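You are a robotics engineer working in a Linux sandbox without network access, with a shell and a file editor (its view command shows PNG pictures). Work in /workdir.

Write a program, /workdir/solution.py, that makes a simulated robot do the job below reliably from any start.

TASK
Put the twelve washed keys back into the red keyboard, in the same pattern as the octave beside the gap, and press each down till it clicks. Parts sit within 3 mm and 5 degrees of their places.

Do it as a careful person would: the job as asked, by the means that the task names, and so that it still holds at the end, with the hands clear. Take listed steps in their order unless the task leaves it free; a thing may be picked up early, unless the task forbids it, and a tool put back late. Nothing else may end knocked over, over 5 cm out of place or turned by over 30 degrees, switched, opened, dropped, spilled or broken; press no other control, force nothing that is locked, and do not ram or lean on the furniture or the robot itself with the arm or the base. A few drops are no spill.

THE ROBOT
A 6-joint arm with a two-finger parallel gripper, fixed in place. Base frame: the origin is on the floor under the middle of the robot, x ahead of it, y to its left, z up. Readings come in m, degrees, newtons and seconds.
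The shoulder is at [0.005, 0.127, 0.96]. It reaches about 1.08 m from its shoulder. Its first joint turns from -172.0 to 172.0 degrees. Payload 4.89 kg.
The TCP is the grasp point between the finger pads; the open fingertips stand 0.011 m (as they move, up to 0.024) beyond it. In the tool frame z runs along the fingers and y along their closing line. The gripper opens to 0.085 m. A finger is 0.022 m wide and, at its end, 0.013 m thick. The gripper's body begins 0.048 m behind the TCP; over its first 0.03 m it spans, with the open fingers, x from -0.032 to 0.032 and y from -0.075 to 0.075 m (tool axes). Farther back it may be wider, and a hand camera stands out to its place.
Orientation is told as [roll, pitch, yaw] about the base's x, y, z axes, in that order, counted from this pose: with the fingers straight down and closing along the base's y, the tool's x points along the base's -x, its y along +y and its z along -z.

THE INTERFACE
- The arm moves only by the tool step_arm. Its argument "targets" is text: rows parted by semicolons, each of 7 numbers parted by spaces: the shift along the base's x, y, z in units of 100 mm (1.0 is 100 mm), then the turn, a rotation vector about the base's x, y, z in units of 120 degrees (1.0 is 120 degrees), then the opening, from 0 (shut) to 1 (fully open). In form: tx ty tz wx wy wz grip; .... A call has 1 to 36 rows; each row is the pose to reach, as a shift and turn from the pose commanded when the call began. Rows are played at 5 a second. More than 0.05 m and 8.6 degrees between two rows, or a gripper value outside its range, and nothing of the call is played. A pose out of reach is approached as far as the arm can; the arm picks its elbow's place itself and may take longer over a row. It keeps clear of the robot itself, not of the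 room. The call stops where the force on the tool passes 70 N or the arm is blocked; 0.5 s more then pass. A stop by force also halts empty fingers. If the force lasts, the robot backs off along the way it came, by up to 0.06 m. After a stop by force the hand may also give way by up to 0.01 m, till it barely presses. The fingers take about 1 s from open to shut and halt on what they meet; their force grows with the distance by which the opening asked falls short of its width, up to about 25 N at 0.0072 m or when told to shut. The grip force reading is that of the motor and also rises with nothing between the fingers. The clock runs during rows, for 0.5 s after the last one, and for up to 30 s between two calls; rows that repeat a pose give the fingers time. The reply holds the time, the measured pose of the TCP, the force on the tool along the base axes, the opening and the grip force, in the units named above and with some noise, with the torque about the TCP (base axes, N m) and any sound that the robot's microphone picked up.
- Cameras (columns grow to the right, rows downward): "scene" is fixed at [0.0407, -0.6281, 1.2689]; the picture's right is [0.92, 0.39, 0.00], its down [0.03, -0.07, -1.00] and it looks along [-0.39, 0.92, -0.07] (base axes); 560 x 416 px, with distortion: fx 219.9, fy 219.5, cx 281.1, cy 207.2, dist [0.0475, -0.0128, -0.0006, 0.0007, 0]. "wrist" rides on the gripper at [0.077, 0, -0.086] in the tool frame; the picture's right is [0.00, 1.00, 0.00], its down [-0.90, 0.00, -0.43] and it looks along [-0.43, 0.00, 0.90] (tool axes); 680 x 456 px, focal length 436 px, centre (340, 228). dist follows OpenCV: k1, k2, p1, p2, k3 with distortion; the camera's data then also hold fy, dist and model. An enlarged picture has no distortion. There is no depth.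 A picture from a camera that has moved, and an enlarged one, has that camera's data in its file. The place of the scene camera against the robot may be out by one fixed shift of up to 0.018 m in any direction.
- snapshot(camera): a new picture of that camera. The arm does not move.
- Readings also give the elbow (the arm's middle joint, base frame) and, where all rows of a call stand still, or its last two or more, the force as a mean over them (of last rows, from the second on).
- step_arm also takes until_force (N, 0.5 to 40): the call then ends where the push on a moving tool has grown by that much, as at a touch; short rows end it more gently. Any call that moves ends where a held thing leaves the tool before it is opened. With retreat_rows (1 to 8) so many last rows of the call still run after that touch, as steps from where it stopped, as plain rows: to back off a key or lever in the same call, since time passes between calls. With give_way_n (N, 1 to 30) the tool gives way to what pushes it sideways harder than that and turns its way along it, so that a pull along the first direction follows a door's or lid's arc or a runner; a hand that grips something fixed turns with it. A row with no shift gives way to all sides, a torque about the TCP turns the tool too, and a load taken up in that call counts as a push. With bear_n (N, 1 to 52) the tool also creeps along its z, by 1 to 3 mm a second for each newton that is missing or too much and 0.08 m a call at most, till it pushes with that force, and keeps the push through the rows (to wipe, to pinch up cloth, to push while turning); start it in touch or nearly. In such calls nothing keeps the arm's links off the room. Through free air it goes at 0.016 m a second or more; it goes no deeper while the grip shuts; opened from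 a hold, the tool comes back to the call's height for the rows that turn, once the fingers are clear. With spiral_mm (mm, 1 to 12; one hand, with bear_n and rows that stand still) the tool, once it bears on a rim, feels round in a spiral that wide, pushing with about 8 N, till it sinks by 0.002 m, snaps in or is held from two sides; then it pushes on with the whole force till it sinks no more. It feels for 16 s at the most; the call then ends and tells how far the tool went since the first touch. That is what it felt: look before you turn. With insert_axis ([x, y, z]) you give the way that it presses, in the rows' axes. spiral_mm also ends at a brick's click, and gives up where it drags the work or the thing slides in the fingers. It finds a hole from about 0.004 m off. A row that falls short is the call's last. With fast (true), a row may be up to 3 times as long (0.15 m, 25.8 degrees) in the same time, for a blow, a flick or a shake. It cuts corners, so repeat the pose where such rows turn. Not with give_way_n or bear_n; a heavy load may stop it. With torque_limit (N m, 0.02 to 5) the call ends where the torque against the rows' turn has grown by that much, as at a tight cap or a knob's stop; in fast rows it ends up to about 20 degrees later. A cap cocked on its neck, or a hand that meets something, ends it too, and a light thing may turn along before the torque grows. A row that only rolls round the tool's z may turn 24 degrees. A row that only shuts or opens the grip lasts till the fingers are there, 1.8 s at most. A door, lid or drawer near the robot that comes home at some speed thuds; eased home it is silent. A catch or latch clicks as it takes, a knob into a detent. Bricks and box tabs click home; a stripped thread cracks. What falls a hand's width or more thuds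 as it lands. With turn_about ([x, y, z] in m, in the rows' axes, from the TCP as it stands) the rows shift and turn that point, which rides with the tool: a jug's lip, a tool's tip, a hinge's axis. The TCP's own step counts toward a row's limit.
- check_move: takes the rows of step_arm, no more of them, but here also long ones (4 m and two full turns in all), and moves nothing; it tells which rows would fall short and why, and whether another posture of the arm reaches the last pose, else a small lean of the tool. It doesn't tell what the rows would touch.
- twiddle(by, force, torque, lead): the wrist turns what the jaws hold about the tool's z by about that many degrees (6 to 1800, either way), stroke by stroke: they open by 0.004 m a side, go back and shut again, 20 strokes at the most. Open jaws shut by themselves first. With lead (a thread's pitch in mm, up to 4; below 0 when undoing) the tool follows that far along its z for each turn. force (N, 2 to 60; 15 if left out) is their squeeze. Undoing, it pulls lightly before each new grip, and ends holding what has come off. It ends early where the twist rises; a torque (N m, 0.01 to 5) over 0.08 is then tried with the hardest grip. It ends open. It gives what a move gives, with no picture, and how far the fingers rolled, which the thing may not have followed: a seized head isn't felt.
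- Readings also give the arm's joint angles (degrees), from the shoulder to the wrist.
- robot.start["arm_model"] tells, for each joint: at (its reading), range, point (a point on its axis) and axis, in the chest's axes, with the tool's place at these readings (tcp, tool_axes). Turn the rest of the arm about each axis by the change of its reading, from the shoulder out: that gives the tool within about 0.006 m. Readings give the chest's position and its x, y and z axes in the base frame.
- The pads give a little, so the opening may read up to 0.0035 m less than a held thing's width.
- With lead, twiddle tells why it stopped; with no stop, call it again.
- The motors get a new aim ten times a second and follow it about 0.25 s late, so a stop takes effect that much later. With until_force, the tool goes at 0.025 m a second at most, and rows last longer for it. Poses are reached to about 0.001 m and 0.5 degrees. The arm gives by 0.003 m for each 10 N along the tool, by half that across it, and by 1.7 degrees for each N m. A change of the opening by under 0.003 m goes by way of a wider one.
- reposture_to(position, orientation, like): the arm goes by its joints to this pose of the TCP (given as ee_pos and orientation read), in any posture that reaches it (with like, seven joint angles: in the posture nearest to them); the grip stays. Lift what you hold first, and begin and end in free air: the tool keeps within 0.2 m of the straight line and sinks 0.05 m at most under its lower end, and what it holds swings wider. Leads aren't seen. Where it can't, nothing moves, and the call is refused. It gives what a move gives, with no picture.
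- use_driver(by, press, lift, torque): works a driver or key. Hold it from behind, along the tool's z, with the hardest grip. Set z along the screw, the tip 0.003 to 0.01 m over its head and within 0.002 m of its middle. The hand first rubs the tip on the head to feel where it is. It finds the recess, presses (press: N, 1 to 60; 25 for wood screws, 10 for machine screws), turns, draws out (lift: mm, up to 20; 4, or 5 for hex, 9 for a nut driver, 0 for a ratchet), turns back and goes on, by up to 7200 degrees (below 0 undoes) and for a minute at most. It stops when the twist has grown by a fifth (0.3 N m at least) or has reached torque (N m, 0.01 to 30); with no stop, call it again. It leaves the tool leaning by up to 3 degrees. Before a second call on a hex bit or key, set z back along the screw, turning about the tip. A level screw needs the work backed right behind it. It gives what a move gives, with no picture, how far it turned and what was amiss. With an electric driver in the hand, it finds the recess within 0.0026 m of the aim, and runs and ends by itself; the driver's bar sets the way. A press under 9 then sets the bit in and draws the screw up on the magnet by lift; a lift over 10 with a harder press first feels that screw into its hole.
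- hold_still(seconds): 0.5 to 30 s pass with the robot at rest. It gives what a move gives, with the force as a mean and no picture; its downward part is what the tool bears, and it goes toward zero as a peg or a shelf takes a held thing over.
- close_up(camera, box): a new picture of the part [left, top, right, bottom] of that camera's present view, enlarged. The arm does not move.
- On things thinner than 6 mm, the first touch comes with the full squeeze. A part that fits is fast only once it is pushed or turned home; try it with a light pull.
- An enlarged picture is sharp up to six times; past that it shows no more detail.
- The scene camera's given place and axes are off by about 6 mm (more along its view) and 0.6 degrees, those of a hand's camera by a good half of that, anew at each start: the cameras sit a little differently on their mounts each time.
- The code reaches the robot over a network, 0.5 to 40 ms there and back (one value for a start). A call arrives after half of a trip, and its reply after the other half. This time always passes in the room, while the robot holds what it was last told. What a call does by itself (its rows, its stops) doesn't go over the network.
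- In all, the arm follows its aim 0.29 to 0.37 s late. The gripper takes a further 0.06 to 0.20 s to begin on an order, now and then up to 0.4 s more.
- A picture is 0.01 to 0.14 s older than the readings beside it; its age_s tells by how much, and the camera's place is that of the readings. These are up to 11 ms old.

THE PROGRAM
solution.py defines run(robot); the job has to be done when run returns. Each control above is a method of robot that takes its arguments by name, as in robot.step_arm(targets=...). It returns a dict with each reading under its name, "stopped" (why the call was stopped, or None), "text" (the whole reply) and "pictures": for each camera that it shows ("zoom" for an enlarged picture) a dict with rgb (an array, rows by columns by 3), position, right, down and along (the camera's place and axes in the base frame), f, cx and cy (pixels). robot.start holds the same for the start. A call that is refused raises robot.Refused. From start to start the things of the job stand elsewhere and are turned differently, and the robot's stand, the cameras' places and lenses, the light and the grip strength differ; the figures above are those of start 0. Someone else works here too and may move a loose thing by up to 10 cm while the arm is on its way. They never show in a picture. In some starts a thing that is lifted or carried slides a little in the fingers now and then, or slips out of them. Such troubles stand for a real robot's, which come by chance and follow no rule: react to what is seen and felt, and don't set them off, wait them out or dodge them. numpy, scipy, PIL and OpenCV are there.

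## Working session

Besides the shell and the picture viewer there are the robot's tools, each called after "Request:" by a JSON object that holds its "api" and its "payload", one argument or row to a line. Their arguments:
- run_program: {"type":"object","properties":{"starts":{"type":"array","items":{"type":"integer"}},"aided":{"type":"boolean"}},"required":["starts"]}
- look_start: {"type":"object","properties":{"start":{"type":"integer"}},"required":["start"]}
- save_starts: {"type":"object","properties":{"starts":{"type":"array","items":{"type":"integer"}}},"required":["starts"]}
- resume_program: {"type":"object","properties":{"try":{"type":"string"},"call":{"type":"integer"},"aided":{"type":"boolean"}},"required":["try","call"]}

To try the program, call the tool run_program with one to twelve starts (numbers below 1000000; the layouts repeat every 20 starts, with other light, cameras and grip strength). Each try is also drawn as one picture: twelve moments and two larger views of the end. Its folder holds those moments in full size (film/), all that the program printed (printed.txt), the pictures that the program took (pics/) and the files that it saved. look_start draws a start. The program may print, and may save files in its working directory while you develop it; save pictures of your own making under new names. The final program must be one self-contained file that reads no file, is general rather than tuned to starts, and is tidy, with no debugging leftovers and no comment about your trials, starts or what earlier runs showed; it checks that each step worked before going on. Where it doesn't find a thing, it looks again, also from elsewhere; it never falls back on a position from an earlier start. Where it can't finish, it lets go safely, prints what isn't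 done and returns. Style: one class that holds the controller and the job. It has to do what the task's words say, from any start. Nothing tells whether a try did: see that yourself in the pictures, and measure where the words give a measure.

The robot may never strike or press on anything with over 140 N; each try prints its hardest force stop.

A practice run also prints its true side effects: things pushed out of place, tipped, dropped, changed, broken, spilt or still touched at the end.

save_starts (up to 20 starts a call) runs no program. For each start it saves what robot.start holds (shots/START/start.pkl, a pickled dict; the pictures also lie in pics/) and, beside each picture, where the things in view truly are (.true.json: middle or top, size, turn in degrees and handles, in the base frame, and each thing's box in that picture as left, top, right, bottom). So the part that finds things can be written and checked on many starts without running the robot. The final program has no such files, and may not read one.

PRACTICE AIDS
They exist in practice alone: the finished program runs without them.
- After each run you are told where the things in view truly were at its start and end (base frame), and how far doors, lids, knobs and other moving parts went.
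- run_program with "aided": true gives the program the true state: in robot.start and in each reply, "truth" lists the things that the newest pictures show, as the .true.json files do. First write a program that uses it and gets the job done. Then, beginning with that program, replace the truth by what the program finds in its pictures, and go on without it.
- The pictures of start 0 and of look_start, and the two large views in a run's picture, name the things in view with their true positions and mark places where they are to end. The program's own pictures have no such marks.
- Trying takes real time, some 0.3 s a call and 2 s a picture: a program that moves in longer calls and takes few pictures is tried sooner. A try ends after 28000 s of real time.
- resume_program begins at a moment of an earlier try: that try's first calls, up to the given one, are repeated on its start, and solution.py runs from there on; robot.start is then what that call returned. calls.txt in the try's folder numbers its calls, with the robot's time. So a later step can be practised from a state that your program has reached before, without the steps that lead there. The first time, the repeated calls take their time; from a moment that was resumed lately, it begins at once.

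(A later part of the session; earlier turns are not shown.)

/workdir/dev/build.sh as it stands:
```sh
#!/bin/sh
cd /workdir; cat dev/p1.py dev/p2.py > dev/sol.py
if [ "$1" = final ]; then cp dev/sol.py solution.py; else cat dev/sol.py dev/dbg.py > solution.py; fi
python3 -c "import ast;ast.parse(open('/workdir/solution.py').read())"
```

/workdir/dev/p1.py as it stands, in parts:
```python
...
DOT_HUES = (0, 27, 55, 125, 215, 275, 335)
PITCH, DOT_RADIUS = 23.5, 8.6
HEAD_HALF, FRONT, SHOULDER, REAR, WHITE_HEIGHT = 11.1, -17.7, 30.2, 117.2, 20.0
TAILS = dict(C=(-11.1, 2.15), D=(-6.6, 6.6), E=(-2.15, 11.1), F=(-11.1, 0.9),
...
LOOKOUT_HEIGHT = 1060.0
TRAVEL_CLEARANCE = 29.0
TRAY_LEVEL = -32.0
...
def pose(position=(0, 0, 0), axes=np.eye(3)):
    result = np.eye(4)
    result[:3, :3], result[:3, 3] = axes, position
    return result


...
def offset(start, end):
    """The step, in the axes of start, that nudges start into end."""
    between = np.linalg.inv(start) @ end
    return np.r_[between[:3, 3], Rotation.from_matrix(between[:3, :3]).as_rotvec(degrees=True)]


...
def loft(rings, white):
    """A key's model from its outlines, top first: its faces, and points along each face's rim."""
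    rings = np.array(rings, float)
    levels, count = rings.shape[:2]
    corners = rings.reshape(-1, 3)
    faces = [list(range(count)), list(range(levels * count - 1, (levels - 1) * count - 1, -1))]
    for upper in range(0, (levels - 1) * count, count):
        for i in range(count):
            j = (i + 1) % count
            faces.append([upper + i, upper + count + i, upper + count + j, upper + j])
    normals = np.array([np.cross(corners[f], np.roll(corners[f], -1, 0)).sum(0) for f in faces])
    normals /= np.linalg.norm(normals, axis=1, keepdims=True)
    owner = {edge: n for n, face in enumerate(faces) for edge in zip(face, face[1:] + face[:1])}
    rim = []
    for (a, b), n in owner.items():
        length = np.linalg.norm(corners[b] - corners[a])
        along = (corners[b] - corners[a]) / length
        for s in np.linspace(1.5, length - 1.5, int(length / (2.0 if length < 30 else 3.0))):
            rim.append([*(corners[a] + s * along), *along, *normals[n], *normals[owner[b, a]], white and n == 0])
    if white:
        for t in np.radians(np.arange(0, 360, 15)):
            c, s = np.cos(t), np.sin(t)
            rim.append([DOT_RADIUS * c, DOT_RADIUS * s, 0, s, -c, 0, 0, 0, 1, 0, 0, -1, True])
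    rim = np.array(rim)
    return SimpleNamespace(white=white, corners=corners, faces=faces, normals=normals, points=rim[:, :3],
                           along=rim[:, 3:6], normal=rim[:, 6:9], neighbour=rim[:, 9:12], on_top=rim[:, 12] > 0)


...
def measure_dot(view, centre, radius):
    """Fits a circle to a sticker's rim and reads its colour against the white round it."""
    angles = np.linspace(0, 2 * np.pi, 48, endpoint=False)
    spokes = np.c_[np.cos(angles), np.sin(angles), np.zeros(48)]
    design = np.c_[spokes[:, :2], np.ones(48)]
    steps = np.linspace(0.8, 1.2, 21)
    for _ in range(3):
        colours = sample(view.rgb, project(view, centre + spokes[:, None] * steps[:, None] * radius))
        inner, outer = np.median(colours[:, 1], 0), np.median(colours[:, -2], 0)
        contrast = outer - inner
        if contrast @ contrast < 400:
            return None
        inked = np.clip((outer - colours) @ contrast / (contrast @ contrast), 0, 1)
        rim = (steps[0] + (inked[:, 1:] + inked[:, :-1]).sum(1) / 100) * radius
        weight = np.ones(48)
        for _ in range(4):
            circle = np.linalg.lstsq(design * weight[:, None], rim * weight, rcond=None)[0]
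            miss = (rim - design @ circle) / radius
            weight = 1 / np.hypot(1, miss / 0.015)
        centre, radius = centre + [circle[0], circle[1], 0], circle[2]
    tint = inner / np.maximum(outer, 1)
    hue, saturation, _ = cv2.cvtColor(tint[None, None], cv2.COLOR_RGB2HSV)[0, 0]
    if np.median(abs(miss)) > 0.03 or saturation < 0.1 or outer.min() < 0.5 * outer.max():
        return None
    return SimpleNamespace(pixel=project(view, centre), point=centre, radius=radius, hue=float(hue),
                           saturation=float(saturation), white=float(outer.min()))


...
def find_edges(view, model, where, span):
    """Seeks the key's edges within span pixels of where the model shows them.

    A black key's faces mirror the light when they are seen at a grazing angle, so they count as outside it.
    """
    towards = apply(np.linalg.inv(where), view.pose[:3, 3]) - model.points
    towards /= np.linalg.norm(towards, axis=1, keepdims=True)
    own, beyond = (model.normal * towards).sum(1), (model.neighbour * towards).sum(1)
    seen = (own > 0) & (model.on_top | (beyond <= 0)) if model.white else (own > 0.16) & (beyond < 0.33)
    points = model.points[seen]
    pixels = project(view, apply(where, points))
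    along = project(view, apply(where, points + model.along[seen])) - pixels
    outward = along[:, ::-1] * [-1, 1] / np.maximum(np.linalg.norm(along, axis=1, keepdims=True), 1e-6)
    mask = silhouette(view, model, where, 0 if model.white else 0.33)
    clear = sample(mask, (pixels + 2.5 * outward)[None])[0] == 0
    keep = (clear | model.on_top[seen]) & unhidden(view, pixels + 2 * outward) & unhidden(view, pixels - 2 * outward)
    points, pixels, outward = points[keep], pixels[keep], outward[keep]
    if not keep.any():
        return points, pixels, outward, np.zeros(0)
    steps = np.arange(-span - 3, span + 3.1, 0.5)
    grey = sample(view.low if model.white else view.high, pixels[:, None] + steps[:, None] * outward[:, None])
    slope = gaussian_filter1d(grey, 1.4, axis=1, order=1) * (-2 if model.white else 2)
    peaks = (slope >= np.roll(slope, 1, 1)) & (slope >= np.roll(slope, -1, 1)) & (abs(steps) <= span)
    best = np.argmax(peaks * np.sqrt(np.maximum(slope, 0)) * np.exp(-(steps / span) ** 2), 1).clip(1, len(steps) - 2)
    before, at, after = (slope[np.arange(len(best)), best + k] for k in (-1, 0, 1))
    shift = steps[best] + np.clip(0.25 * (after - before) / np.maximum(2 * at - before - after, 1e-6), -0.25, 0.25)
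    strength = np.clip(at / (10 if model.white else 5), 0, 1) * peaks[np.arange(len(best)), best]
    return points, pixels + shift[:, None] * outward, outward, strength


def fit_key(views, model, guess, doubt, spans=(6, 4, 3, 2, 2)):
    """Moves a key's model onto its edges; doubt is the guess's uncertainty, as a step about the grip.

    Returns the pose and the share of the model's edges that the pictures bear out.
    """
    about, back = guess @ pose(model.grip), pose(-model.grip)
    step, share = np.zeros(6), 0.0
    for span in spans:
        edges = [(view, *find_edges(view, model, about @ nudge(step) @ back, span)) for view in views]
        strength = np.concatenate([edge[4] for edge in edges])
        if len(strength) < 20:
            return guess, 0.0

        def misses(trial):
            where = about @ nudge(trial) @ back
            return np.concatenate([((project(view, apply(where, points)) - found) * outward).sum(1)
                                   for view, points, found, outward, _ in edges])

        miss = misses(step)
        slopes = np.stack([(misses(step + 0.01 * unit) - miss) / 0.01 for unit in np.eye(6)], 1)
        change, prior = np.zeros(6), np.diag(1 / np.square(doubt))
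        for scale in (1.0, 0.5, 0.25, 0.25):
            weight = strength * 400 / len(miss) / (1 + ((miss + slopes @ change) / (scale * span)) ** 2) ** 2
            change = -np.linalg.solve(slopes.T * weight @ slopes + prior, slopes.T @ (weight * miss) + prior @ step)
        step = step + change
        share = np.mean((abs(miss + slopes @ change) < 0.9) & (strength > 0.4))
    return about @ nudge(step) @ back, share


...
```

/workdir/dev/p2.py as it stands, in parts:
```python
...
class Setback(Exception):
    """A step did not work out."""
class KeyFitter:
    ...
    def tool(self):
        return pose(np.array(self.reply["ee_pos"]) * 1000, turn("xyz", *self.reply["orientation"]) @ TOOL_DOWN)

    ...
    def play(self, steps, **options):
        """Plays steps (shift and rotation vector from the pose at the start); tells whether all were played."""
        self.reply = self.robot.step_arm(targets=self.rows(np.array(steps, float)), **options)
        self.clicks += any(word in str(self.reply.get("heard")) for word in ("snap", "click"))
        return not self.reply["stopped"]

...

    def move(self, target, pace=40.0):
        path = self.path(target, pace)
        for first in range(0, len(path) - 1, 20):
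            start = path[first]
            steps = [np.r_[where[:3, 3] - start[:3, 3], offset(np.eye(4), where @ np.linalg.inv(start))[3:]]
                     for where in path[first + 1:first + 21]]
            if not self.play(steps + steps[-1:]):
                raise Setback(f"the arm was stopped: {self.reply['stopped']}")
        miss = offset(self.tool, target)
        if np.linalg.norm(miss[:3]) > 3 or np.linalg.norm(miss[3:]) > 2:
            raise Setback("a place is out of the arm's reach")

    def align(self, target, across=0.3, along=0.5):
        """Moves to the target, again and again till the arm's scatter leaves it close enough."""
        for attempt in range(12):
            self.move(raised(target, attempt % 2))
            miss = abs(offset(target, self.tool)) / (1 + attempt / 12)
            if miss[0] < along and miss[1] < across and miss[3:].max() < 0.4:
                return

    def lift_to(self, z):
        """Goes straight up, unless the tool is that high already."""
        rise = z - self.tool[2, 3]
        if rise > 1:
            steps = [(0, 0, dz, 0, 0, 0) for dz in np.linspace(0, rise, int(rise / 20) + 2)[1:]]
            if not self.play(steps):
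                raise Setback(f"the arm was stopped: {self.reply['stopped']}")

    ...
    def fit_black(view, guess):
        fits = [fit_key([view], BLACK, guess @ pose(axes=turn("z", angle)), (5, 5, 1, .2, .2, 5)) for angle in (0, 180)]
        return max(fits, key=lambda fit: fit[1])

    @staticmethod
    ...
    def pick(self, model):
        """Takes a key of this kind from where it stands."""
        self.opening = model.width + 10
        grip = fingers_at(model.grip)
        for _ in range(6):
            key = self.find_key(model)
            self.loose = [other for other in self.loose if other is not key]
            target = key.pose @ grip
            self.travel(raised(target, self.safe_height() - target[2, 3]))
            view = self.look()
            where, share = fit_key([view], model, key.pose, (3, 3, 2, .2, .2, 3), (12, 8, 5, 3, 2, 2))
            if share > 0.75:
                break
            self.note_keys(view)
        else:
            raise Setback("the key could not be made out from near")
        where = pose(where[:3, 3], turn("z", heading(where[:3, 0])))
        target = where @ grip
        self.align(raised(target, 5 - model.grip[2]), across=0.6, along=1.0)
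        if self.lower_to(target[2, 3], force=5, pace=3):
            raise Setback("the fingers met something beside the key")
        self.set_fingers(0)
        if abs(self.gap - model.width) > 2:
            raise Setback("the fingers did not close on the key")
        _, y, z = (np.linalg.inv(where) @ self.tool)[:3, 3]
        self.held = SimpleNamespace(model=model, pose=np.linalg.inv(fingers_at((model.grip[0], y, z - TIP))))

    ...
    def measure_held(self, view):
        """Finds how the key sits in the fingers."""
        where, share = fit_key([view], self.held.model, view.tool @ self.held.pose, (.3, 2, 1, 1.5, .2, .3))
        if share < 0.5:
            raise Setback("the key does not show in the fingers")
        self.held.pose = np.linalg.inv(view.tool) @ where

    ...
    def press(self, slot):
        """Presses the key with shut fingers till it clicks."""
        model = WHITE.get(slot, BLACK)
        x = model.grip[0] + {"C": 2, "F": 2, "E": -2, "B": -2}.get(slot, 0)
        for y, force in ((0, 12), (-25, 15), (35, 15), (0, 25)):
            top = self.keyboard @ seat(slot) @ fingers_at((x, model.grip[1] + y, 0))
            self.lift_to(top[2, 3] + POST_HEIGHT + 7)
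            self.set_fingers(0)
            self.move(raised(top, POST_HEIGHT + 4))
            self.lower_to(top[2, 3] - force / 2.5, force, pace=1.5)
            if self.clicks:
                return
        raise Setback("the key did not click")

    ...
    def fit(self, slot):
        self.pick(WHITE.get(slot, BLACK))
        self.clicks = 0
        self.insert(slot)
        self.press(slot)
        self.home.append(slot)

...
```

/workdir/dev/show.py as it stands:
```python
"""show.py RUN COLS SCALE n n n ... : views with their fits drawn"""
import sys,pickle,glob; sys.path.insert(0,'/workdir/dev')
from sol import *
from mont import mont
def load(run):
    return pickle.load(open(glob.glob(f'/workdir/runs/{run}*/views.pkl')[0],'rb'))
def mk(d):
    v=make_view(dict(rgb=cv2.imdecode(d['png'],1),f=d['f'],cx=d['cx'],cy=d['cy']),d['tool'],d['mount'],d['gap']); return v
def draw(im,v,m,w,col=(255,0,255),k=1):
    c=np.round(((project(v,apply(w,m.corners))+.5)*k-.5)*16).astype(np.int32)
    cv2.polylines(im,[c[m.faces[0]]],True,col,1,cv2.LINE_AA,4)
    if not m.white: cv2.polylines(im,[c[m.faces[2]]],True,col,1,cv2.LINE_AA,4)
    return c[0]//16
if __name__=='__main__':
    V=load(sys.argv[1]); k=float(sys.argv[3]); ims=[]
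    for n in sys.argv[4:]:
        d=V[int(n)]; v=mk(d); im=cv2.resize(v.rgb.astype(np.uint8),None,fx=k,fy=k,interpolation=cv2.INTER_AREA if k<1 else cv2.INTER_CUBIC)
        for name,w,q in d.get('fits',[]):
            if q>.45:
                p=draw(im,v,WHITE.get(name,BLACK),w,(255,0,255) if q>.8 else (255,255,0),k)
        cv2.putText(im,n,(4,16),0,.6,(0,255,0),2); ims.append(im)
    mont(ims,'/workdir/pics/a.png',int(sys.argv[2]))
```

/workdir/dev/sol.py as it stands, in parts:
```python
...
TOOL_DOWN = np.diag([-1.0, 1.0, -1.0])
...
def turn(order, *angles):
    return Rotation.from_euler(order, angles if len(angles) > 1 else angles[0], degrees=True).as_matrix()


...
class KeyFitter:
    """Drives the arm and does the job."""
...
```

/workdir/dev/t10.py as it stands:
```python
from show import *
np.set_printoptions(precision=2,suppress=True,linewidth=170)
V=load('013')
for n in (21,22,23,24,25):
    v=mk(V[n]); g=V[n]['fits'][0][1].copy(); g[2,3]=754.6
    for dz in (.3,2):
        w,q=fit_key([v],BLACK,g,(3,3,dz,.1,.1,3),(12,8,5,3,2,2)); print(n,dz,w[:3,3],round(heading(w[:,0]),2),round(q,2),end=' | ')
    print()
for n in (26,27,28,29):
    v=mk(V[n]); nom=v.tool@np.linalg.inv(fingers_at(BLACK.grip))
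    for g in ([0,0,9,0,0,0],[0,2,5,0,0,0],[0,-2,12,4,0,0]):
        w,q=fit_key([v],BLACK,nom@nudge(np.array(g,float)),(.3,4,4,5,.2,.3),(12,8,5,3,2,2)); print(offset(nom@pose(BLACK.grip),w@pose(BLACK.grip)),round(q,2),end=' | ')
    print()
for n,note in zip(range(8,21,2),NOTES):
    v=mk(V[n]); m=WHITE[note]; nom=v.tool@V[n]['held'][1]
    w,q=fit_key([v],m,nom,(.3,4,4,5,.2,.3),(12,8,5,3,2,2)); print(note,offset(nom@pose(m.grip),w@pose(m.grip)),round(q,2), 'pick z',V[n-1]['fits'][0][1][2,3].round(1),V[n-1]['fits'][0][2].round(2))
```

```bash
cd /workdir/dev; python3 - <<'E'
p='p1.py'; s=open(p).read()
s=s.replace("PITCH, DOT_RADIUS = 23.5, 8.6","PITCH, DOT_RADIUS = 23.5, 8.55").replace("11.1, -17.7, 30.2, 117.2, 20.0","11.1, -17.5, 30.0, 116.8, 20.0")
s=s.replace('''    seen = (own > 0) & (model.on_top | (beyond <= 0)) if model.white else (own > 0.16) & (beyond < 0.33)
''','''    seen = (own > 0) & (beyond <= 0) if model.white else (own > 0.16) & (beyond < 0.33)
    seen = (seen | model.crease & (own > 0.3)) & (abs((model.along * towards).sum(1)) < 0.92)
''')
s=s.replace("model.on_top[seen]","model.crease[seen]").replace("on_top=rim[:, 12] > 0","crease=rim[:, 12] > 0")
s=s.replace('''        for s in np.linspace(1.5, length - 1.5, int(length / (2.0 if length < 30 else 3.0))):
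            rim.append([*(corners[a] + s * along), *along, *normals[n], *normals[owner[b, a]], white and n == 0])
''','''        crease = n == 0 if white else n == 2 and normals[owner[b, a]][1] < -0.9
        for s in np.linspace(1.5, length - 1.5, int(length / (1.5 if length < 30 else 3.0))):
            rim.append([*(corners[a] + s * along), *along, *normals[n], *normals[owner[b, a]], crease])
''')
s=s.replace("strength * 400 / len(miss)","strength * 100 / len(miss)")
open(p,'w').write(s)
p='p2.py'; s=open(p).read()
s=s.replace('''        rise = z - self.tool[2, 3]
        if rise > 1:
            steps''','''        for _ in range(3):
            rise = z - self.tool[2, 3]
            if rise < 1.5:
                return
            steps''')
s=s.replace("top[2, 3] - force / 2.5","top[2, 3] - force / 1.6")
s=s.replace('''        where, share = fit_key([view], self.held.model, view.tool @ self.held.pose, (.3, 2, 1, 1.5, .2, .3))
        if share < 0.5:
            raise Setback("the key does not show in the fingers")
''','''        model, guess = self.held.model, view.tool @ self.held.pose
        where, share = fit_key([view], model, guess, (.3, 4, 4, 5, .2, .3), (12, 8, 5, 3, 2, 2))
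        if share < 0.5:
            raise Setback("the key does not show in the fingers")
        if (abs(offset(guess @ pose(model.grip), where @ pose(model.grip))[1:4]) < (1.2, 2, 1.5)).all():
            where, _ = fit_key([view], model, guess, (.3, .5, .03, .03, .03, .3))
''')
s=s.replace("fit_key([view], model, key.pose, (3, 3, 2, .2, .2, 3), (12, 8, 5, 3, 2, 2))","fit_key([view], model, key.pose, (3, 3, 1, .1, .1, 3), (12, 8, 5, 3, 2, 2))")
open(p,'w').write(s)
E
./build.sh; python3 t10.py
```

```text
21 0.3 [326.58 602.83 754.69] -44.89 0.99 | 21 2 [326.42 602.67 755.01] -44.89 0.99 | 
22 0.3 [365.26 563.68 754.74] -44.9 1.0 | 22 2 [365.22 563.64 754.94] -44.9 1.0 | 
23 0.3 [326.54 602.47 754.77] -44.92 1.0 | 23 2 [326.48 602.41 755.05] -44.92 1.0 | 
24 0.3 [365.49 563.52 754.75] -44.88 1.0 | 24 2 [365.44 563.48 754.95] -44.88 1.0 | 
25 0.3 [326.68 602.53 754.75] -44.88 1.0 | 25 2 [326.63 602.48 754.98] -44.88 1.0 | 
[-0.29 -2.1  10.35  0.   -0.02  0.1 ] 0.82 | [-0.28 -2.03 10.13 -0.03 -0.02  0.1 ] 0.8 | [-0.29 -2.17 10.58  0.04 -0.02  0.11] 0.82 | 
[-0.28 -2.08 10.31  0.02 -0.02  0.11] 0.82 | [-0.28 -2.01 10.09 -0.01 -0.02  0.1 ] 0.8 | [-0.28 -2.15 10.55  0.07 -0.03  0.12] 0.82 | 
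[-0.28 -2.09 10.34  0.01 -0.03  0.12] 0.82 | [-0.27 -2.   10.04 -0.03 -0.02  0.11] 0.82 | [-0.28 -2.15 10.55  0.04 -0.03  0.12] 0.82 | 
[-0.27 -2.06 10.22 -0.02 -0.03  0.13] 0.79 | [-0.27 -1.99  9.99 -0.04 -0.02  0.13] 0.79 | [-0.28 -2.14 10.48  0.02 -0.03  0.13] 0.78 | 
C [-0.04  0.04 -0.41 -0.18 -0.    0.39] 0.77 pick z 743.8 0.99
D [-0.22 -0.12  1.02  0.1  -0.01  0.07] 0.87 pick z 743.6 1.0
E [-0.14 -0.17  0.06 -0.51 -0.    0.04] 0.72 pick z 743.8 1.0
F [-0.24 -0.05  1.61  0.1  -0.02  0.01] 0.81 pick z 743.6 0.99
G [-0.13 -0.47  1.13  0.11 -0.01  0.13] 0.87 pick z 743.7 0.99
A [-0.28 -0.22  1.55  0.25 -0.01 -0.1 ] 0.9 pick z 743.6 1.0
B [-0.18 -0.29  1.49  0.14 -0.01  0.04] 0.86 pick z 743.5 0.98
```

Request:
{"api": "run_program", "payload": {
  "starts": [7,0,1,2,3,5]
}}

```text
start 7: the program ran to its end; ended at 388 s after 257 calls; force stops 0; side effects: none; picture: runs/014_start7/film.png
truly, at the start (base frame, m): practice keyboard middle [0.029, 0.831, 0.75], turned -45.0 degrees; red dot key middle [0.22, 0.542, 0.734], turned -45.0 degrees; orange dot key middle [0.375, 0.387, 0.734], turned -45.0 degrees; yellow dot key middle [0.282, 0.48, 0.734], turned -45.0 degrees; green dot key middle [0.344, 0.418, 0.734], turned -45.0 degrees; blue dot key middle [0.189, 0.573, 0.734], turned -45.0 degrees; purple dot key middle [0.313, 0.449, 0.734], turned -45.0 degrees; pink dot key middle [0.251, 0.511, 0.734], turned -45.0 degrees; black key middle [0.288, 0.641, 0.739], turned -45.0 degrees; black key middle [0.327, 0.602, 0.739], turned -45.0 degrees; black key middle [0.366, 0.564, 0.739], turned -45.0 degrees; black key middle [0.404, 0.525, 0.739], turned -45.0 degrees; black key middle [0.443, 0.486, 0.739], turned -45.0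 degrees; drying tray middle [0.315, 0.513, 0.726], turned -45.0 degrees; keyboard leaflet middle [0.223, 0.947, 0.853], turned -44.0 degrees
truly, at the end (base frame, m): practice keyboard middle [0.029, 0.831, 0.75], turned -45.0 degrees; red dot key middle [0.025, 0.797, 0.746], turned -45.0 degrees; orange dot key middle [0.041, 0.78, 0.746], turned -44.0 degrees; yellow dot key middle [0.058, 0.764, 0.746], turned -45.0 degrees; green dot key middle [0.075, 0.747, 0.746], turned -45.0 degrees; blue dot key middle [0.092, 0.731, 0.746], turned -45.0 degrees; purple dot key middle [0.108, 0.714, 0.746], turned -45.0 degrees; pink dot key middle [0.125, 0.698, 0.746], turned -45.0 degrees; black key middle [0.136, 0.722, 0.752], turned -45.0 degrees; black key middle [0.069, 0.788, 0.752], turned -45.0 degrees; black key middle [0.117, 0.74, 0.752], turned -45.0 degrees; black key middle [0.048, 0.808, 0.752], turned -45.0 degrees; black key middle [0.098, 0.759, 0.752], turned -45.0 degrees; keyboard leaflet middle [0.223, 0.947, 0.853], turned -44.0 degrees; drying tray middle [0.315, 0.513, 0.726], turned -45.0 degrees
Keys home: C D E F G A B C# D# F# G# A#

start 0: the program ran to its end; ended at 258 s after 165 calls; force stops 0; side effects: none; picture: runs/014_start0/film.png
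truly, at the start (base frame, m): practice keyboard middle [0.155, 0.88, 0.75], turned -54.0 degrees; red dot key middle [0.361, 0.613, 0.734], turned -45.0 degrees; orange dot key middle [0.517, 0.457, 0.734], turned -45.0 degrees; yellow dot key middle [0.424, 0.551, 0.734], turned -45.0 degrees; green dot key middle [0.486, 0.489, 0.734], turned -45.0 degrees; blue dot key middle [0.33, 0.644, 0.734], turned -45.0 degrees; purple dot key middle [0.455, 0.52, 0.734], turned -45.0 degrees; pink dot key middle [0.392, 0.582, 0.734], turned -45.0 degrees; black key middle [0.429, 0.712, 0.739], turned -45.0 degrees; black key middle [0.468, 0.673, 0.739], turned -45.0 degrees; black key middle [0.507, 0.634, 0.739], turned -45.0 degrees; black key middle [0.546, 0.595, 0.739], turned -45.0 degrees; black key middle [0.585, 0.556, 0.739], turned -45.0 degrees; valve guard middle [0.605, 0.23, 0.747], turned 45.0 degrees; tall power valve middle [0.648, 0.139, 0.796], turned -70.0 degrees; short preamp valve middle [0.687, 0.178, 0.785], turned -65.0 degrees
truly, at the end (base frame, m): practice keyboard middle [0.155, 0.88, 0.75], turned -54.0 degrees; red dot key middle [0.146, 0.846, 0.746], turned -54.0 degrees; orange dot key middle [0.16, 0.828, 0.746], turned -54.0 degrees; yellow dot key middle [0.173, 0.809, 0.746], turned -54.0 degrees; green dot key middle [0.187, 0.79, 0.746], turned -54.0 degrees; blue dot key middle [0.201, 0.771, 0.746], turned -54.0 degrees; purple dot key middle [0.215, 0.752, 0.746], turned -54.0 degrees; pink dot key middle [0.229, 0.733, 0.746], turned -54.0 degrees; black key middle [0.429, 0.712, 0.739], turned -45.0 degrees; black key middle [0.468, 0.673, 0.739], turned -45.0 degrees; black key middle [0.507, 0.634, 0.739],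 turned -45.0 degrees; black key middle [0.546, 0.595, 0.739], turned -45.0 degrees; black key middle [0.585, 0.556, 0.739], turned -45.0 degrees; drying tray middle [0.456, 0.583, 0.726], turned -45.0 degrees; keyboard leaflet middle [0.343, 1.047, 0.853], turned -45.0 degrees
Stopped: a place is out of the arm's reach.
Keys home: C D E F G A B

start 1: the program ran to its end; ended at 11 s after 9 calls; force stops 0; side effects: none; picture: runs/014_start1/film.png
truly, at the start (base frame, m): practice keyboard middle [0.064, 0.804, 0.75], turned -40.0 degrees; red dot key middle [0.291, 0.542, 0.734], turned -45.0 degrees; orange dot key middle [0.446, 0.387, 0.734], turned -45.0 degrees; yellow dot key middle [0.353, 0.48, 0.734], turned -45.0 degrees; green dot key middle [0.415, 0.418, 0.734], turned -45.0 degrees; blue dot key middle [0.26, 0.573, 0.734], turned -45.0 degrees; purple dot key middle [0.384, 0.449, 0.734], turned -45.0 degrees; pink dot key middle [0.322, 0.511, 0.734], turned -45.0 degrees; black key middle [0.359, 0.641, 0.739], turned -45.0 degrees; black key middle [0.397, 0.602, 0.739], turned -45.0 degrees; black key middle [0.436, 0.564, 0.739], turned -45.0 degrees; black key middle [0.475, 0.525, 0.739], turned -45.0 degrees; black key middle [0.514, 0.486, 0.739], turned -45.0 degrees; bulbous rectifier valve middle [0.656, 0.147, 0.802], turned -15.0 degrees; tall power valve middle [0.577, 0.068, 0.796], turned -70.0 degrees; short preamp valve middle [0.617, 0.107, 0.785], turned -65.0 degrees
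truly, at the end (base frame, m): practice keyboard middle [0.064, 0.804, 0.75], turned -40.0 degrees; red dot key middle [0.291, 0.542, 0.734], turned -45.0 degrees; orange dot key middle [0.446, 0.387, 0.734], turned -45.0 degrees; yellow dot key middle [0.353, 0.48, 0.734], turned -45.0 degrees; green dot key middle [0.415, 0.418, 0.734], turned -45.0 degrees; blue dot key middle [0.26, 0.573, 0.734], turned -45.0 degrees; purple dot key middle [0.384, 0.449, 0.734], turned -45.0 degrees; pink dot key middle [0.322, 0.511, 0.734], turned -45.0 degrees; black key middle [0.359, 0.641, 0.739], turned -45.0 degrees; black key middle [0.397, 0.602, 0.739], turned -45.0 degrees; black key middle [0.436, 0.564, 0.739], turned -45.0 degrees; black key middle [0.475, 0.525, 0.739], turned -45.0 degrees; black key middle [0.514, 0.486, 0.739], turned -45.0 degrees; keyboard leaflet middle [0.277, 0.964, 0.853], turned -47.0 degrees
Stopped: a place is out of the arm's reach.
Keys home:

start 2: the program ran to its end; ended at 55 s after 42 calls; force stops 0; side effects: none; picture: runs/014_start2/film.png
truly, at the start (base frame, m): practice keyboard middle [-0.006, 0.85, 0.75], turned -49.0 degrees; red dot key middle [0.185, 0.578, 0.734], turned -45.0 degrees; orange dot key middle [0.34, 0.422, 0.734], turned -45.0 degrees; yellow dot key middle [0.247, 0.515, 0.734], turned -45.0 degrees; green dot key middle [0.309, 0.453, 0.734], turned -45.0 degrees; blue dot key middle [0.153, 0.609, 0.734], turned -45.0 degrees; purple dot key middle [0.278, 0.484, 0.734], turned -45.0 degrees; pink dot key middle [0.216, 0.547, 0.734], turned -45.0 degrees; black key middle [0.252, 0.677, 0.739], turned -45.0 degrees; black key middle [0.291, 0.638, 0.739],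 turned -45.0 degrees; black key middle [0.33, 0.599, 0.739], turned -45.0 degrees; black key middle [0.369, 0.56, 0.739], turned -45.0 degrees; black key middle [0.408, 0.521, 0.739], turned -45.0 degrees; bulbous rectifier valve middle [0.55, 0.182, 0.802], turned -15.0 degrees; tall power valve middle [0.59, 0.222, 0.796], turned -35.0 degrees; short preamp valve middle [0.511, 0.143, 0.785], turned -65.0 degrees
truly, at the end (base frame, m): practice keyboard middle [-0.006, 0.85, 0.75], turned -49.0 degrees; red dot key middle [-0.013, 0.816, 0.746], turned -48.0 degrees; orange dot key middle [0.34, 0.422, 0.734], turned -45.0 degrees; yellow dot key middle [0.247, 0.515, 0.734], turned -45.0 degrees; green dot key middle [0.309, 0.453, 0.734], turned -45.0 degrees; blue dot key middle [0.153, 0.609, 0.734], turned -45.0 degrees; purple dot key middle [0.278, 0.484, 0.734], turned -45.0 degrees; pink dot key middle [0.216, 0.547, 0.734], turned -45.0 degrees; black key middle [0.252, 0.677, 0.739], turned -45.0 degrees; black key middle [0.291, 0.638, 0.739], turned -45.0 degrees; black key middle [0.33, 0.599, 0.739], turned -45.0 degrees; black key middle [0.369, 0.56, 0.739], turned -45.0 degrees; black key middle [0.408, 0.521, 0.739], turned -45.0 degrees; drying tray middle [0.279, 0.548, 0.726], turned -45.0 degrees; valve guard middle [0.428, 0.194, 0.747], turned 45.0 degrees; bulbous rectifier valve middle [0.55, 0.182, 0.802], turned -15.0 degrees
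Stopped: a place is out of the arm's reach.
Keys home: C

start 3: the program ran to its end; ended at 11 s after 11 calls; force stops 0; side effects: none; picture: runs/014_start3/film.png
truly, at the start (base frame, m): practice keyboard middle [0.053, 0.761, 0.75], turned -44.0 degrees; red dot key middle [0.255, 0.507, 0.734], turned -45.0 degrees; orange dot key middle [0.411, 0.351, 0.734], turned -45.0 degrees; yellow dot key middle [0.317, 0.445, 0.734], turned -45.0 degrees; green dot key middle [0.38, 0.383, 0.734], turned -45.0 degrees; blue dot key middle [0.224, 0.538, 0.734], turned -45.0 degrees; purple dot key middle [0.349, 0.414, 0.734], turned -45.0 degrees; pink dot key middle [0.286, 0.476, 0.734], turned -45.0 degrees; black key middle [0.323, 0.606, 0.739], turned -45.0 degrees; black key middle [0.362, 0.567, 0.739], turned -45.0 degrees; black key middle [0.401, 0.528, 0.739], turned -45.0 degrees; black key middle [0.44, 0.489, 0.739], turned -45.0 degrees; black key middle [0.479, 0.45, 0.739], turned -45.0 degrees; drying tray middle [0.35, 0.477, 0.726], turned -45.0 degrees; keyboard leaflet middle [0.224, 0.933, 0.853], turned -42.0 degrees
truly, at the end (base frame, m): practice keyboard middle [0.053, 0.761, 0.75], turned -44.0 degrees; red dot key middle [0.255, 0.507, 0.734], turned -45.0 degrees; orange dot key middle [0.411, 0.351, 0.734], turned -45.0 degrees; yellow dot key middle [0.317, 0.445, 0.734], turned -45.0 degrees; green dot key middle [0.38, 0.383, 0.734], turned -45.0 degrees; blue dot key middle [0.224, 0.538, 0.734], turned -45.0 degrees; purple dot key middle [0.349, 0.414, 0.734], turned -45.0 degrees; pink dot key middle [0.286, 0.476, 0.734], turned -45.0 degrees; black key middle [0.323, 0.606, 0.739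], turned -45.0 degrees; black key middle [0.362, 0.567, 0.739], turned -45.0 degrees; black key middle [0.401, 0.528, 0.739], turned -45.0 degrees; black key middle [0.44, 0.489, 0.739], turned -45.0 degrees; black key middle [0.479, 0.45, 0.739], turned -45.0 degrees; keyboard leaflet middle [0.224, 0.933, 0.853], turned -42.0 degrees
Stopped: a place is out of the arm's reach.
Keys home:

start 5: the program ran to its end; ended at 11 s after 10 calls; force stops 0; side effects: none; picture: runs/014_start5/film.png
truly, at the start (base frame, m): practice keyboard middle [0.065, 0.843, 0.75], turned -43.0 degrees; red dot key middle [0.255, 0.578, 0.734], turned -45.0 degrees; orange dot key middle [0.411, 0.422, 0.734], turned -45.0 degrees; yellow dot key middle [0.317, 0.515, 0.734], turned -45.0 degrees; green dot key middle [0.38, 0.453, 0.734], turned -45.0 degrees; blue dot key middle [0.224, 0.609, 0.734], turned -45.0 degrees; purple dot key middle [0.349, 0.484, 0.734], turned -45.0 degrees; pink dot key middle [0.286, 0.547, 0.734], turned -45.0 degrees; black key middle [0.323, 0.677, 0.739], turned -45.0 degrees; black key middle [0.362, 0.638, 0.739], turned -45.0 degrees; black key middle [0.401, 0.599, 0.739], turned -45.0 degrees; black key middle [0.44, 0.56, 0.739], turned -45.0 degrees; black key middle [0.479, 0.521, 0.739], turned -45.0 degrees
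truly, at the end (base frame, m): practice keyboard middle [0.065, 0.843, 0.75], turned -43.0 degrees; red dot key middle [0.255, 0.578, 0.734], turned -45.0 degrees; orange dot key middle [0.411, 0.422, 0.734], turned -45.0 degrees; yellow dot key middle [0.317, 0.515, 0.734], turned -45.0 degrees; green dot key middle [0.38, 0.453, 0.734], turned -45.0 degrees; blue dot key middle [0.224, 0.609, 0.734], turned -45.0 degrees; purple dot key middle [0.349, 0.484, 0.734], turned -45.0 degrees; pink dot key middle [0.286, 0.547, 0.734], turned -45.0 degrees; black key middle [0.323, 0.677, 0.739], turned -45.0 degrees; black key middle [0.362, 0.638, 0.739], turned -45.0 degrees; black key middle [0.401, 0.599, 0.739], turned -45.0 degrees; black key middle [0.44, 0.56, 0.739], turned -45.0 degrees; black key middle [0.479, 0.521, 0.739], turned -45.0 degrees; keyboard leaflet middle [0.235, 1.012, 0.853], turned -47.0 degrees
Stopped: a place is out of the arm's reach.
Keys home:
```

```bash
cd /workdir; for s in 0 1 2 3; do tail -4 runs/014_start$s/log.txt | cut -c1-200; tail -3 runs/014_start$s/calls.txt | cut -c1-330; done; grep -h "lower_to\|!" runs/014_start7/log.txt | tail -22 | cut -c1-110
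```

```text
    t239 look_from_above([342.4 494.7 756.3]) -> view23
    t249 spot_keys(view23) -> [blk[468.3 673.5 754.7][  0.   -0.  135.2]q0.94]
   t249 travel([468.3 673.5 809.5][-180.     0.    45.2]) -> RAISED Setback("a place is out of the arm's reach")
cpu 6 views 24
163 254.3 s step_arm
164 256.1 s step_arm
165 257.9 s step_arm
  t0 find_keyboard() -> view0
   t0 look_from_above([153.3 761.1 740. ]) -> view0
  t7 calibrate(view0) -> RAISED Setback("a place is out of the arm's reach") kb [ 27.3 724.1 762. ][  0.    0.  -39.6] mount [ 0. -0.  0. -0.  0.  0.]
cpu 1 views 1
7 7.2 s check_move
8 9.2 s step_arm
9 11.0 s step_arm
  t49 pick(D) -> RAISED Setback("a place is out of the arm's reach")
   t49 find_key(D) -> D[304.8 386.8 745.3][  0.   -0.  -44.9]q0.92
   t49 travel([336.6 418.7 809.3][-180.     0.  -134.9]) -> RAISED Setback("a place is out of the arm's reach")
cpu 3 views 9
40 49.9 s step_arm
41 53.5 s step_arm
42 55.4 s step_arm
  t0 find_keyboard() -> view0
   t0 look_from_above([149.7 721.1 740. ]) -> view0
  t5 calibrate(view0) -> RAISED Setback("a place is out of the arm's reach") kb [ 15.  686.4 756.2][  0.    0.  -43.3] mount [ 0.  0. -0. -0.  0. -0.]
cpu 1 views 2
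9 7.4 s check_move
10 9.6 s step_arm
11 11.4 s step_arm
   t249 lower_to(783.39, 12) -> True tip-kb 10.5 F[-0.4, -0.5, 0.6]
     ! snap stopped in row 15: the force on the tool changed by as much as was asked; the commanded pose now l
   t263 lower_to(766.86) -> False tip-kb -13.9 F[0.4, 0.3, -0.2]
   t272 lower_to(787.89) -> False tip-kb 7.3 F[-1.2, -1.1, 0.5]
   t280 lower_to(783.39, 12) -> True tip-kb 10.7 F[-0.6, 0.0, 1.8]
     ! snap stopped in row 15: the force on the tool changed by as much as was asked; the commanded pose now l
   t291 lower_to(767.03) -> False tip-kb -14.4 F[0.3, 0.9, -0.5]
   t302 lower_to(787.89) -> True tip-kb 16.4 F[0.1, -0.3, -0.9]
     !  stopped in row 10: the force on the tool changed by as much as was asked; the commanded pose now lies 
   t308 lower_to(787.89) -> False tip-kb 8.0 F[0.2, -0.1, 0.0]
   t316 lower_to(783.39, 12) -> True tip-kb 10.4 F[-0.5, 0.3, 1.2]
     ! snap stopped in row 15: the force on the tool changed by as much as was asked; the commanded pose now l
   t333 lower_to(767.32) -> False tip-kb -13.9 F[0.1, 0.3, -1.4]
   t343 lower_to(787.89) -> True tip-kb 7.7 F[-0.2, -0.6, 0.4]
     !  stopped in row 13: the force on the tool changed by as much as was asked; the commanded pose now lies 
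   t351 lower_to(783.39, 12) -> True tip-kb 10.6 F[0.8, 0.0, 1.6]
     ! snap stopped in row 15: the force on the tool changed by as much as was asked; the commanded pose now l
   t360 lower_to(767.06) -> False tip-kb -13.4 F[-0.2, 0.1, 0.2]
   t374 lower_to(787.89) -> True tip-kb 8.0 F[-0.4, -1.3, -0.5]
     !  stopped in row 13: the force on the tool changed by as much as was asked; the commanded pose now lies 
   t383 lower_to(783.39, 12) -> True tip-kb 10.7 F[0.3, -0.1, 0.2]
     ! snap stopped in row 15: the force on the tool changed by as much as was asked; the commanded pose now l
```

```bash
cd /workdir/dev; python3 - <<'E'
p='p2.py'; s=open(p).read()
old=s[s.index('        miss = offset(self.tool, target)\n'):s.index('    def align')]
s=s.replace(old,'''        for _ in range(3):
            miss = offset(self.tool, target)
            if np.linalg.norm(miss[:3]) < 3 and np.linalg.norm(miss[3:]) < 2:
                return
            self.play(np.zeros((2, 6)))
        raise Setback(f"a place is out of the arm's reach {miss} {self.reply['joint angles']}")

''')
s=s.replace('''        return max(fits, key=lambda fit: fit[1])
''','''        return max(fits, key=lambda fit: fit[1] + 0.07 * (fit[0][:2, 1] @ view.pose[:2, 2] > 0))
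''')
open(p,'w').write(s)
E
./build.sh
```

```text
(no output)
```

Request:
{"api": "run_program", "payload": {
  "starts": [1,2]
}}

```text
start 1: the program ran to its end; ended at 13 s after 12 calls; force stops 0; side effects: none; picture: runs/015_start1/film.png
truly, at the start (base frame, m): practice keyboard middle [0.064, 0.804, 0.75], turned -40.0 degrees; red dot key middle [0.291, 0.542, 0.734], turned -45.0 degrees; orange dot key middle [0.446, 0.387, 0.734], turned -45.0 degrees; yellow dot key middle [0.353, 0.48, 0.734], turned -45.0 degrees; green dot key middle [0.415, 0.418, 0.734], turned -45.0 degrees; blue dot key middle [0.26, 0.573, 0.734], turned -45.0 degrees; purple dot key middle [0.384, 0.449, 0.734], turned -45.0 degrees; pink dot key middle [0.322, 0.511, 0.734], turned -45.0 degrees; black key middle [0.359, 0.641, 0.739], turned -45.0 degrees; black key middle [0.397, 0.602, 0.739], turned -45.0 degrees; black key middle [0.436, 0.564, 0.739], turned -45.0 degrees; black key middle [0.475, 0.525, 0.739], turned -45.0 degrees; black key middle [0.514, 0.486, 0.739], turned -45.0 degrees; bulbous rectifier valve middle [0.656, 0.147, 0.802], turned -15.0 degrees; tall power valve middle [0.577, 0.068, 0.796], turned -70.0 degrees; short preamp valve middle [0.617, 0.107, 0.785], turned -65.0 degrees
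truly, at the end (base frame, m): practice keyboard middle [0.064, 0.804, 0.75], turned -40.0 degrees; red dot key middle [0.291, 0.542, 0.734], turned -45.0 degrees; orange dot key middle [0.446, 0.387, 0.734], turned -45.0 degrees; yellow dot key middle [0.353, 0.48, 0.734], turned -45.0 degrees; green dot key middle [0.415, 0.418, 0.734], turned -45.0 degrees; blue dot key middle [0.26, 0.573, 0.734], turned -45.0 degrees; purple dot key middle [0.384, 0.449, 0.734], turned -45.0 degrees; pink dot key middle [0.322, 0.511, 0.734], turned -45.0 degrees; black key middle [0.359, 0.641, 0.739], turned -45.0 degrees; black key middle [0.397, 0.602, 0.739], turned -45.0 degrees; black key middle [0.436, 0.564, 0.739], turned -45.0 degrees; black key middle [0.475, 0.525, 0.739], turned -45.0 degrees; black key middle [0.514, 0.486, 0.739], turned -45.0 degrees; keyboard leaflet middle [0.277, 0.964, 0.853], turned -47.0 degrees
Stopped: a place is out of the arm's reach [-4.6 -2.7 -3.6  0.2  0.1  0.1] [86.7, 42.1, 0.0, 64.0, 106.4, 89.9, 45.3].
Keys home:

start 2: the program ran to its end; ended at 261 s after 186 calls; force stops 0; side effects: keys black3 is still touched; picture: runs/015_start2/film.png
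truly, at the start (base frame, m): practice keyboard middle [-0.006, 0.85, 0.75], turned -49.0 degrees; red dot key middle [0.185, 0.578, 0.734], turned -45.0 degrees; orange dot key middle [0.34, 0.422, 0.734], turned -45.0 degrees; yellow dot key middle [0.247, 0.515, 0.734], turned -45.0 degrees; green dot key middle [0.309, 0.453, 0.734], turned -45.0 degrees; blue dot key middle [0.153, 0.609, 0.734], turned -45.0 degrees; purple dot key middle [0.278, 0.484, 0.734], turned -45.0 degrees; pink dot key middle [0.216, 0.547, 0.734], turned -45.0 degrees; black key middle [0.252, 0.677, 0.739], turned -45.0 degrees; black key middle [0.291, 0.638, 0.739], turned -45.0 degrees; black key middle [0.33, 0.599, 0.739], turned -45.0 degrees; black key middle [0.369, 0.56, 0.739], turned -45.0 degrees; black key middle [0.408, 0.521, 0.739], turned -45.0 degrees; bulbous rectifier valve middle [0.55, 0.182, 0.802], turned -15.0 degrees; tall power valve middle [0.59, 0.222, 0.796], turned -35.0 degrees; short preamp valve middle [0.511, 0.143, 0.785], turned -65.0 degrees
truly, at the end (base frame, m): practice keyboard middle [-0.006, 0.85, 0.75], turned -49.0 degrees; red dot key middle [-0.013, 0.816, 0.746], turned -49.0 degrees; orange dot key middle [0.003, 0.798, 0.746], turned -49.0 degrees; yellow dot key middle [0.018, 0.781, 0.746], turned -49.0 degrees; green dot key middle [0.034, 0.763, 0.746], turned -49.0 degrees; blue dot key middle [0.05, 0.746, 0.746], turned -49.0 degrees; purple dot key middle [0.065, 0.728, 0.746], turned -49.0 degrees; pink dot key middle [0.081, 0.71, 0.746], turned -49.0 degrees; black key middle [0.252, 0.677, 0.739], turned -45.0 degrees; black key middle [0.291, 0.638, 0.739], turned -45.0 degrees; black key middle [0.33, 0.599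, 0.739], turned -45.0 degrees; black key middle [0.001, 0.815, 0.9], turned -48.0 degrees; black key middle [0.408, 0.521, 0.739], turned -45.0 degrees; keyboard leaflet middle [0.2, 0.982, 0.853], turned -45.0 degrees; drying tray middle [0.279, 0.548, 0.726], turned -45.0 degrees
Stopped: a place is out of the arm's reach [-2.5 -0.3 -2.  -0.1  0.1  0.1] [84.9, 53.4, 0.0, 58.5, 111.8, 90.1, 43.1].
Keys home: C D E F G A B
```

```bash
cd /workdir; cat dev/sol.py > solution.py; cat >> solution.py <<'E'
def run(robot):
    np.set_printoptions(precision=1, suppress=True, linewidth=200)
    k=KeyFitter(robot); k.opening=20
    rng=np.random.default_rng(1); out=[]
    print(list(robot.snapshot(camera='wrist')))
    for i in range(14):
        t=pose((200+rng.uniform(-200,200),550+rng.uniform(-100,100),1050+rng.uniform(0,50)),turn('ZYX',45+rng.uniform(-50,50),rng.uniform(-20,0),0)@TOOL_DOWN)
        path=k.path(t,40); st=[offset(path[0],w) for w in path[1:]]
        if i>=7:
            n=len(st); s=np.r_[0,np.cumsum(np.minimum(1,np.minimum(np.arange(n+3)+1,n+3-np.arange(n+3))/4))]; st=[st[-1]*x/s[-1] for x in s[1:]]
        t0=k.reply['t']; k.play(st+st[-1:]); o=[f"n{len(st)} {k.reply['t']-t0:.1f}s",str(offset(t,k.tool))]
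        for j in range(2):
            k.reply=robot.hold_still(seconds=.5); o.append(str(offset(t,k.tool)[:3]))
        print(' '.join(o))
E
```

```text
(no output)
```

Request:
{"api": "run_program", "payload": {
  "starts": [1],
  "aided": true
}}

```text
start 1: the program ran to its end; ended at 64 s after 43 calls; force stops 0; side effects: none; picture: runs/016_start1/film.png
truly, at the start (base frame, m): practice keyboard middle [0.064, 0.804, 0.75], turned -40.0 degrees; red dot key middle [0.291, 0.542, 0.734], turned -45.0 degrees; orange dot key middle [0.446, 0.387, 0.734], turned -45.0 degrees; yellow dot key middle [0.353, 0.48, 0.734], turned -45.0 degrees; green dot key middle [0.415, 0.418, 0.734], turned -45.0 degrees; blue dot key middle [0.26, 0.573, 0.734], turned -45.0 degrees; purple dot key middle [0.384, 0.449, 0.734], turned -45.0 degrees; pink dot key middle [0.322, 0.511, 0.734], turned -45.0 degrees; black key middle [0.359, 0.641, 0.739], turned -45.0 degrees; black key middle [0.397, 0.602, 0.739], turned -45.0 degrees; black key middle [0.436, 0.564, 0.739], turned -45.0 degrees; black key middle [0.475, 0.525, 0.739], turned -45.0 degrees; black key middle [0.514, 0.486, 0.739], turned -45.0 degrees; bulbous rectifier valve middle [0.656, 0.147, 0.802], turned -15.0 degrees; tall power valve middle [0.577, 0.068, 0.796], turned -70.0 degrees; short preamp valve middle [0.617, 0.107, 0.785], turned -65.0 degrees
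truly, at the end (base frame, m): practice keyboard middle [0.064, 0.804, 0.75], turned -40.0 degrees; red dot key middle [0.291, 0.542, 0.734], turned -45.0 degrees; orange dot key middle [0.446, 0.387, 0.734], turned -45.0 degrees; yellow dot key middle [0.353, 0.48, 0.734], turned -45.0 degrees; green dot key middle [0.415, 0.418, 0.734], turned -45.0 degrees; blue dot key middle [0.26, 0.573, 0.734], turned -45.0 degrees; purple dot key middle [0.384, 0.449, 0.734], turned -45.0 degrees; pink dot key middle [0.322, 0.511, 0.734], turned -45.0 degrees; black key middle [0.359, 0.641, 0.739], turned -45.0 degrees; black key middle [0.397, 0.602, 0.739], turned -45.0 degrees; black key middle [0.436, 0.564, 0.739], turned -45.0 degrees; black key middle [0.475, 0.525, 0.739], turned -45.0 degrees; black key middle [0.514, 0.486, 0.739], turned -45.0 degrees
['stopped', 'text', 'taken', 'truth', 'pictures']
n15 3.9s [-1.9 -0.2  0.5  0.   0.1  0.1] [-1.7 -0.6  0.4] [-1.7 -0.6  0.4]
n6 2.0s [ 2.   0.1 -1.2  0.1 -0.2 -0.2] [ 2.  -0.  -1.1] [ 2.  -0.  -1.1]
n4 1.6s [-1.9 -1.2  0.3 -0.1  0.3  0.3] [-2.  -0.9  0.4] [-2.  -0.9  0.4]
n8 2.4s [ 2.4 -2.4  0.1 -0.2 -0.3 -0.6] [ 2.3 -2.4  0.2] [ 2.3 -2.3  0.2]
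n12 3.2s [-1.  -2.2 -0.6 -0.   0.2 -0. ] [-1.  -2.2 -0.7] [-1.  -2.2 -0.7]
n11 3.1s [ 1.6  0.1  0.8 -0.1  0.1 -0. ] [1.5 0.1 0.8] [1.5 0.1 0.9]
n9 2.6s [-0.7 -1.4 -2.8  0.2  0.  -0.2] [-0.8 -1.5 -2.7] [-0.8 -1.5 -2.8]
n9 2.6s [ 1.   1.6  2.1 -0.2 -0.3 -0.3] [1.1 1.7 2.1] [1.1 1.7 2.1]
n8 2.4s [-0.2 -1.4  0.7  0.   0.1  0.4] [-0.3 -1.5  0.6] [-0.3 -1.5  0.7]
n6 2.0s [ 1.3  1.5 -1.4 -0.   0.1 -0.2] [ 1.2  1.5 -1.3] [ 1.3  1.5 -1.4]
n13 3.4s [ 0.4 -2.1  0.1 -0.1 -0.2 -0.1] [ 0.4 -1.9  0.1] [ 0.4 -1.9  0.1]
n10 2.8s [-0.9  0.8  0.3  0.2  0.2  0.3] [-0.9  0.9  0.2] [-0.9  0.9  0.2]
n8 2.5s [-0.4 -1.5  0.5 -0.  -0.  -0.3] [-0.4 -1.4  0.5] [-0.3 -1.4  0.5]
n5 1.8s [ 1.  -0.1 -1.4  0.1  0.   0.1] [ 1.1 -0.1 -1.4] [ 1.1 -0.1 -1.4]
```

```bash
cd /workdir/dev; python3 - <<'E'
p='p2.py'; s=open(p).read()
old=s[s.index('    def move(self'):s.index('    def align')]
s=s.replace(old,'''    def move(self, target, pace=40.0, within=6.0):
        for _ in range(4):
            path = self.path(target, pace)
            for first in range(0, len(path) - 1, 20):
                start = path[first]
                steps = [np.r_[where[:3, 3] - start[:3, 3], offset(np.eye(4), where @ np.linalg.inv(start))[3:]]
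                         for where in path[first + 1:first + 21]]
                if not self.play(steps + steps[-1:]):
                    raise Setback(f"the arm was stopped: {self.reply['stopped']}")
            miss = offset(self.tool, target)
            if np.linalg.norm(miss[:3]) < within and np.linalg.norm(miss[3:]) < 2:
                return
        raise Setback("a place is out of the arm's reach")

''')
open(p,'w').write(s)
p='p1.py'; s=open(p).read()
s=s.replace("TRAVEL_CLEARANCE = 29.0","TRAVEL_CLEARANCE = 33.0")
open(p,'w').write(s)
E
./build.sh
```

```text
(no output)
```

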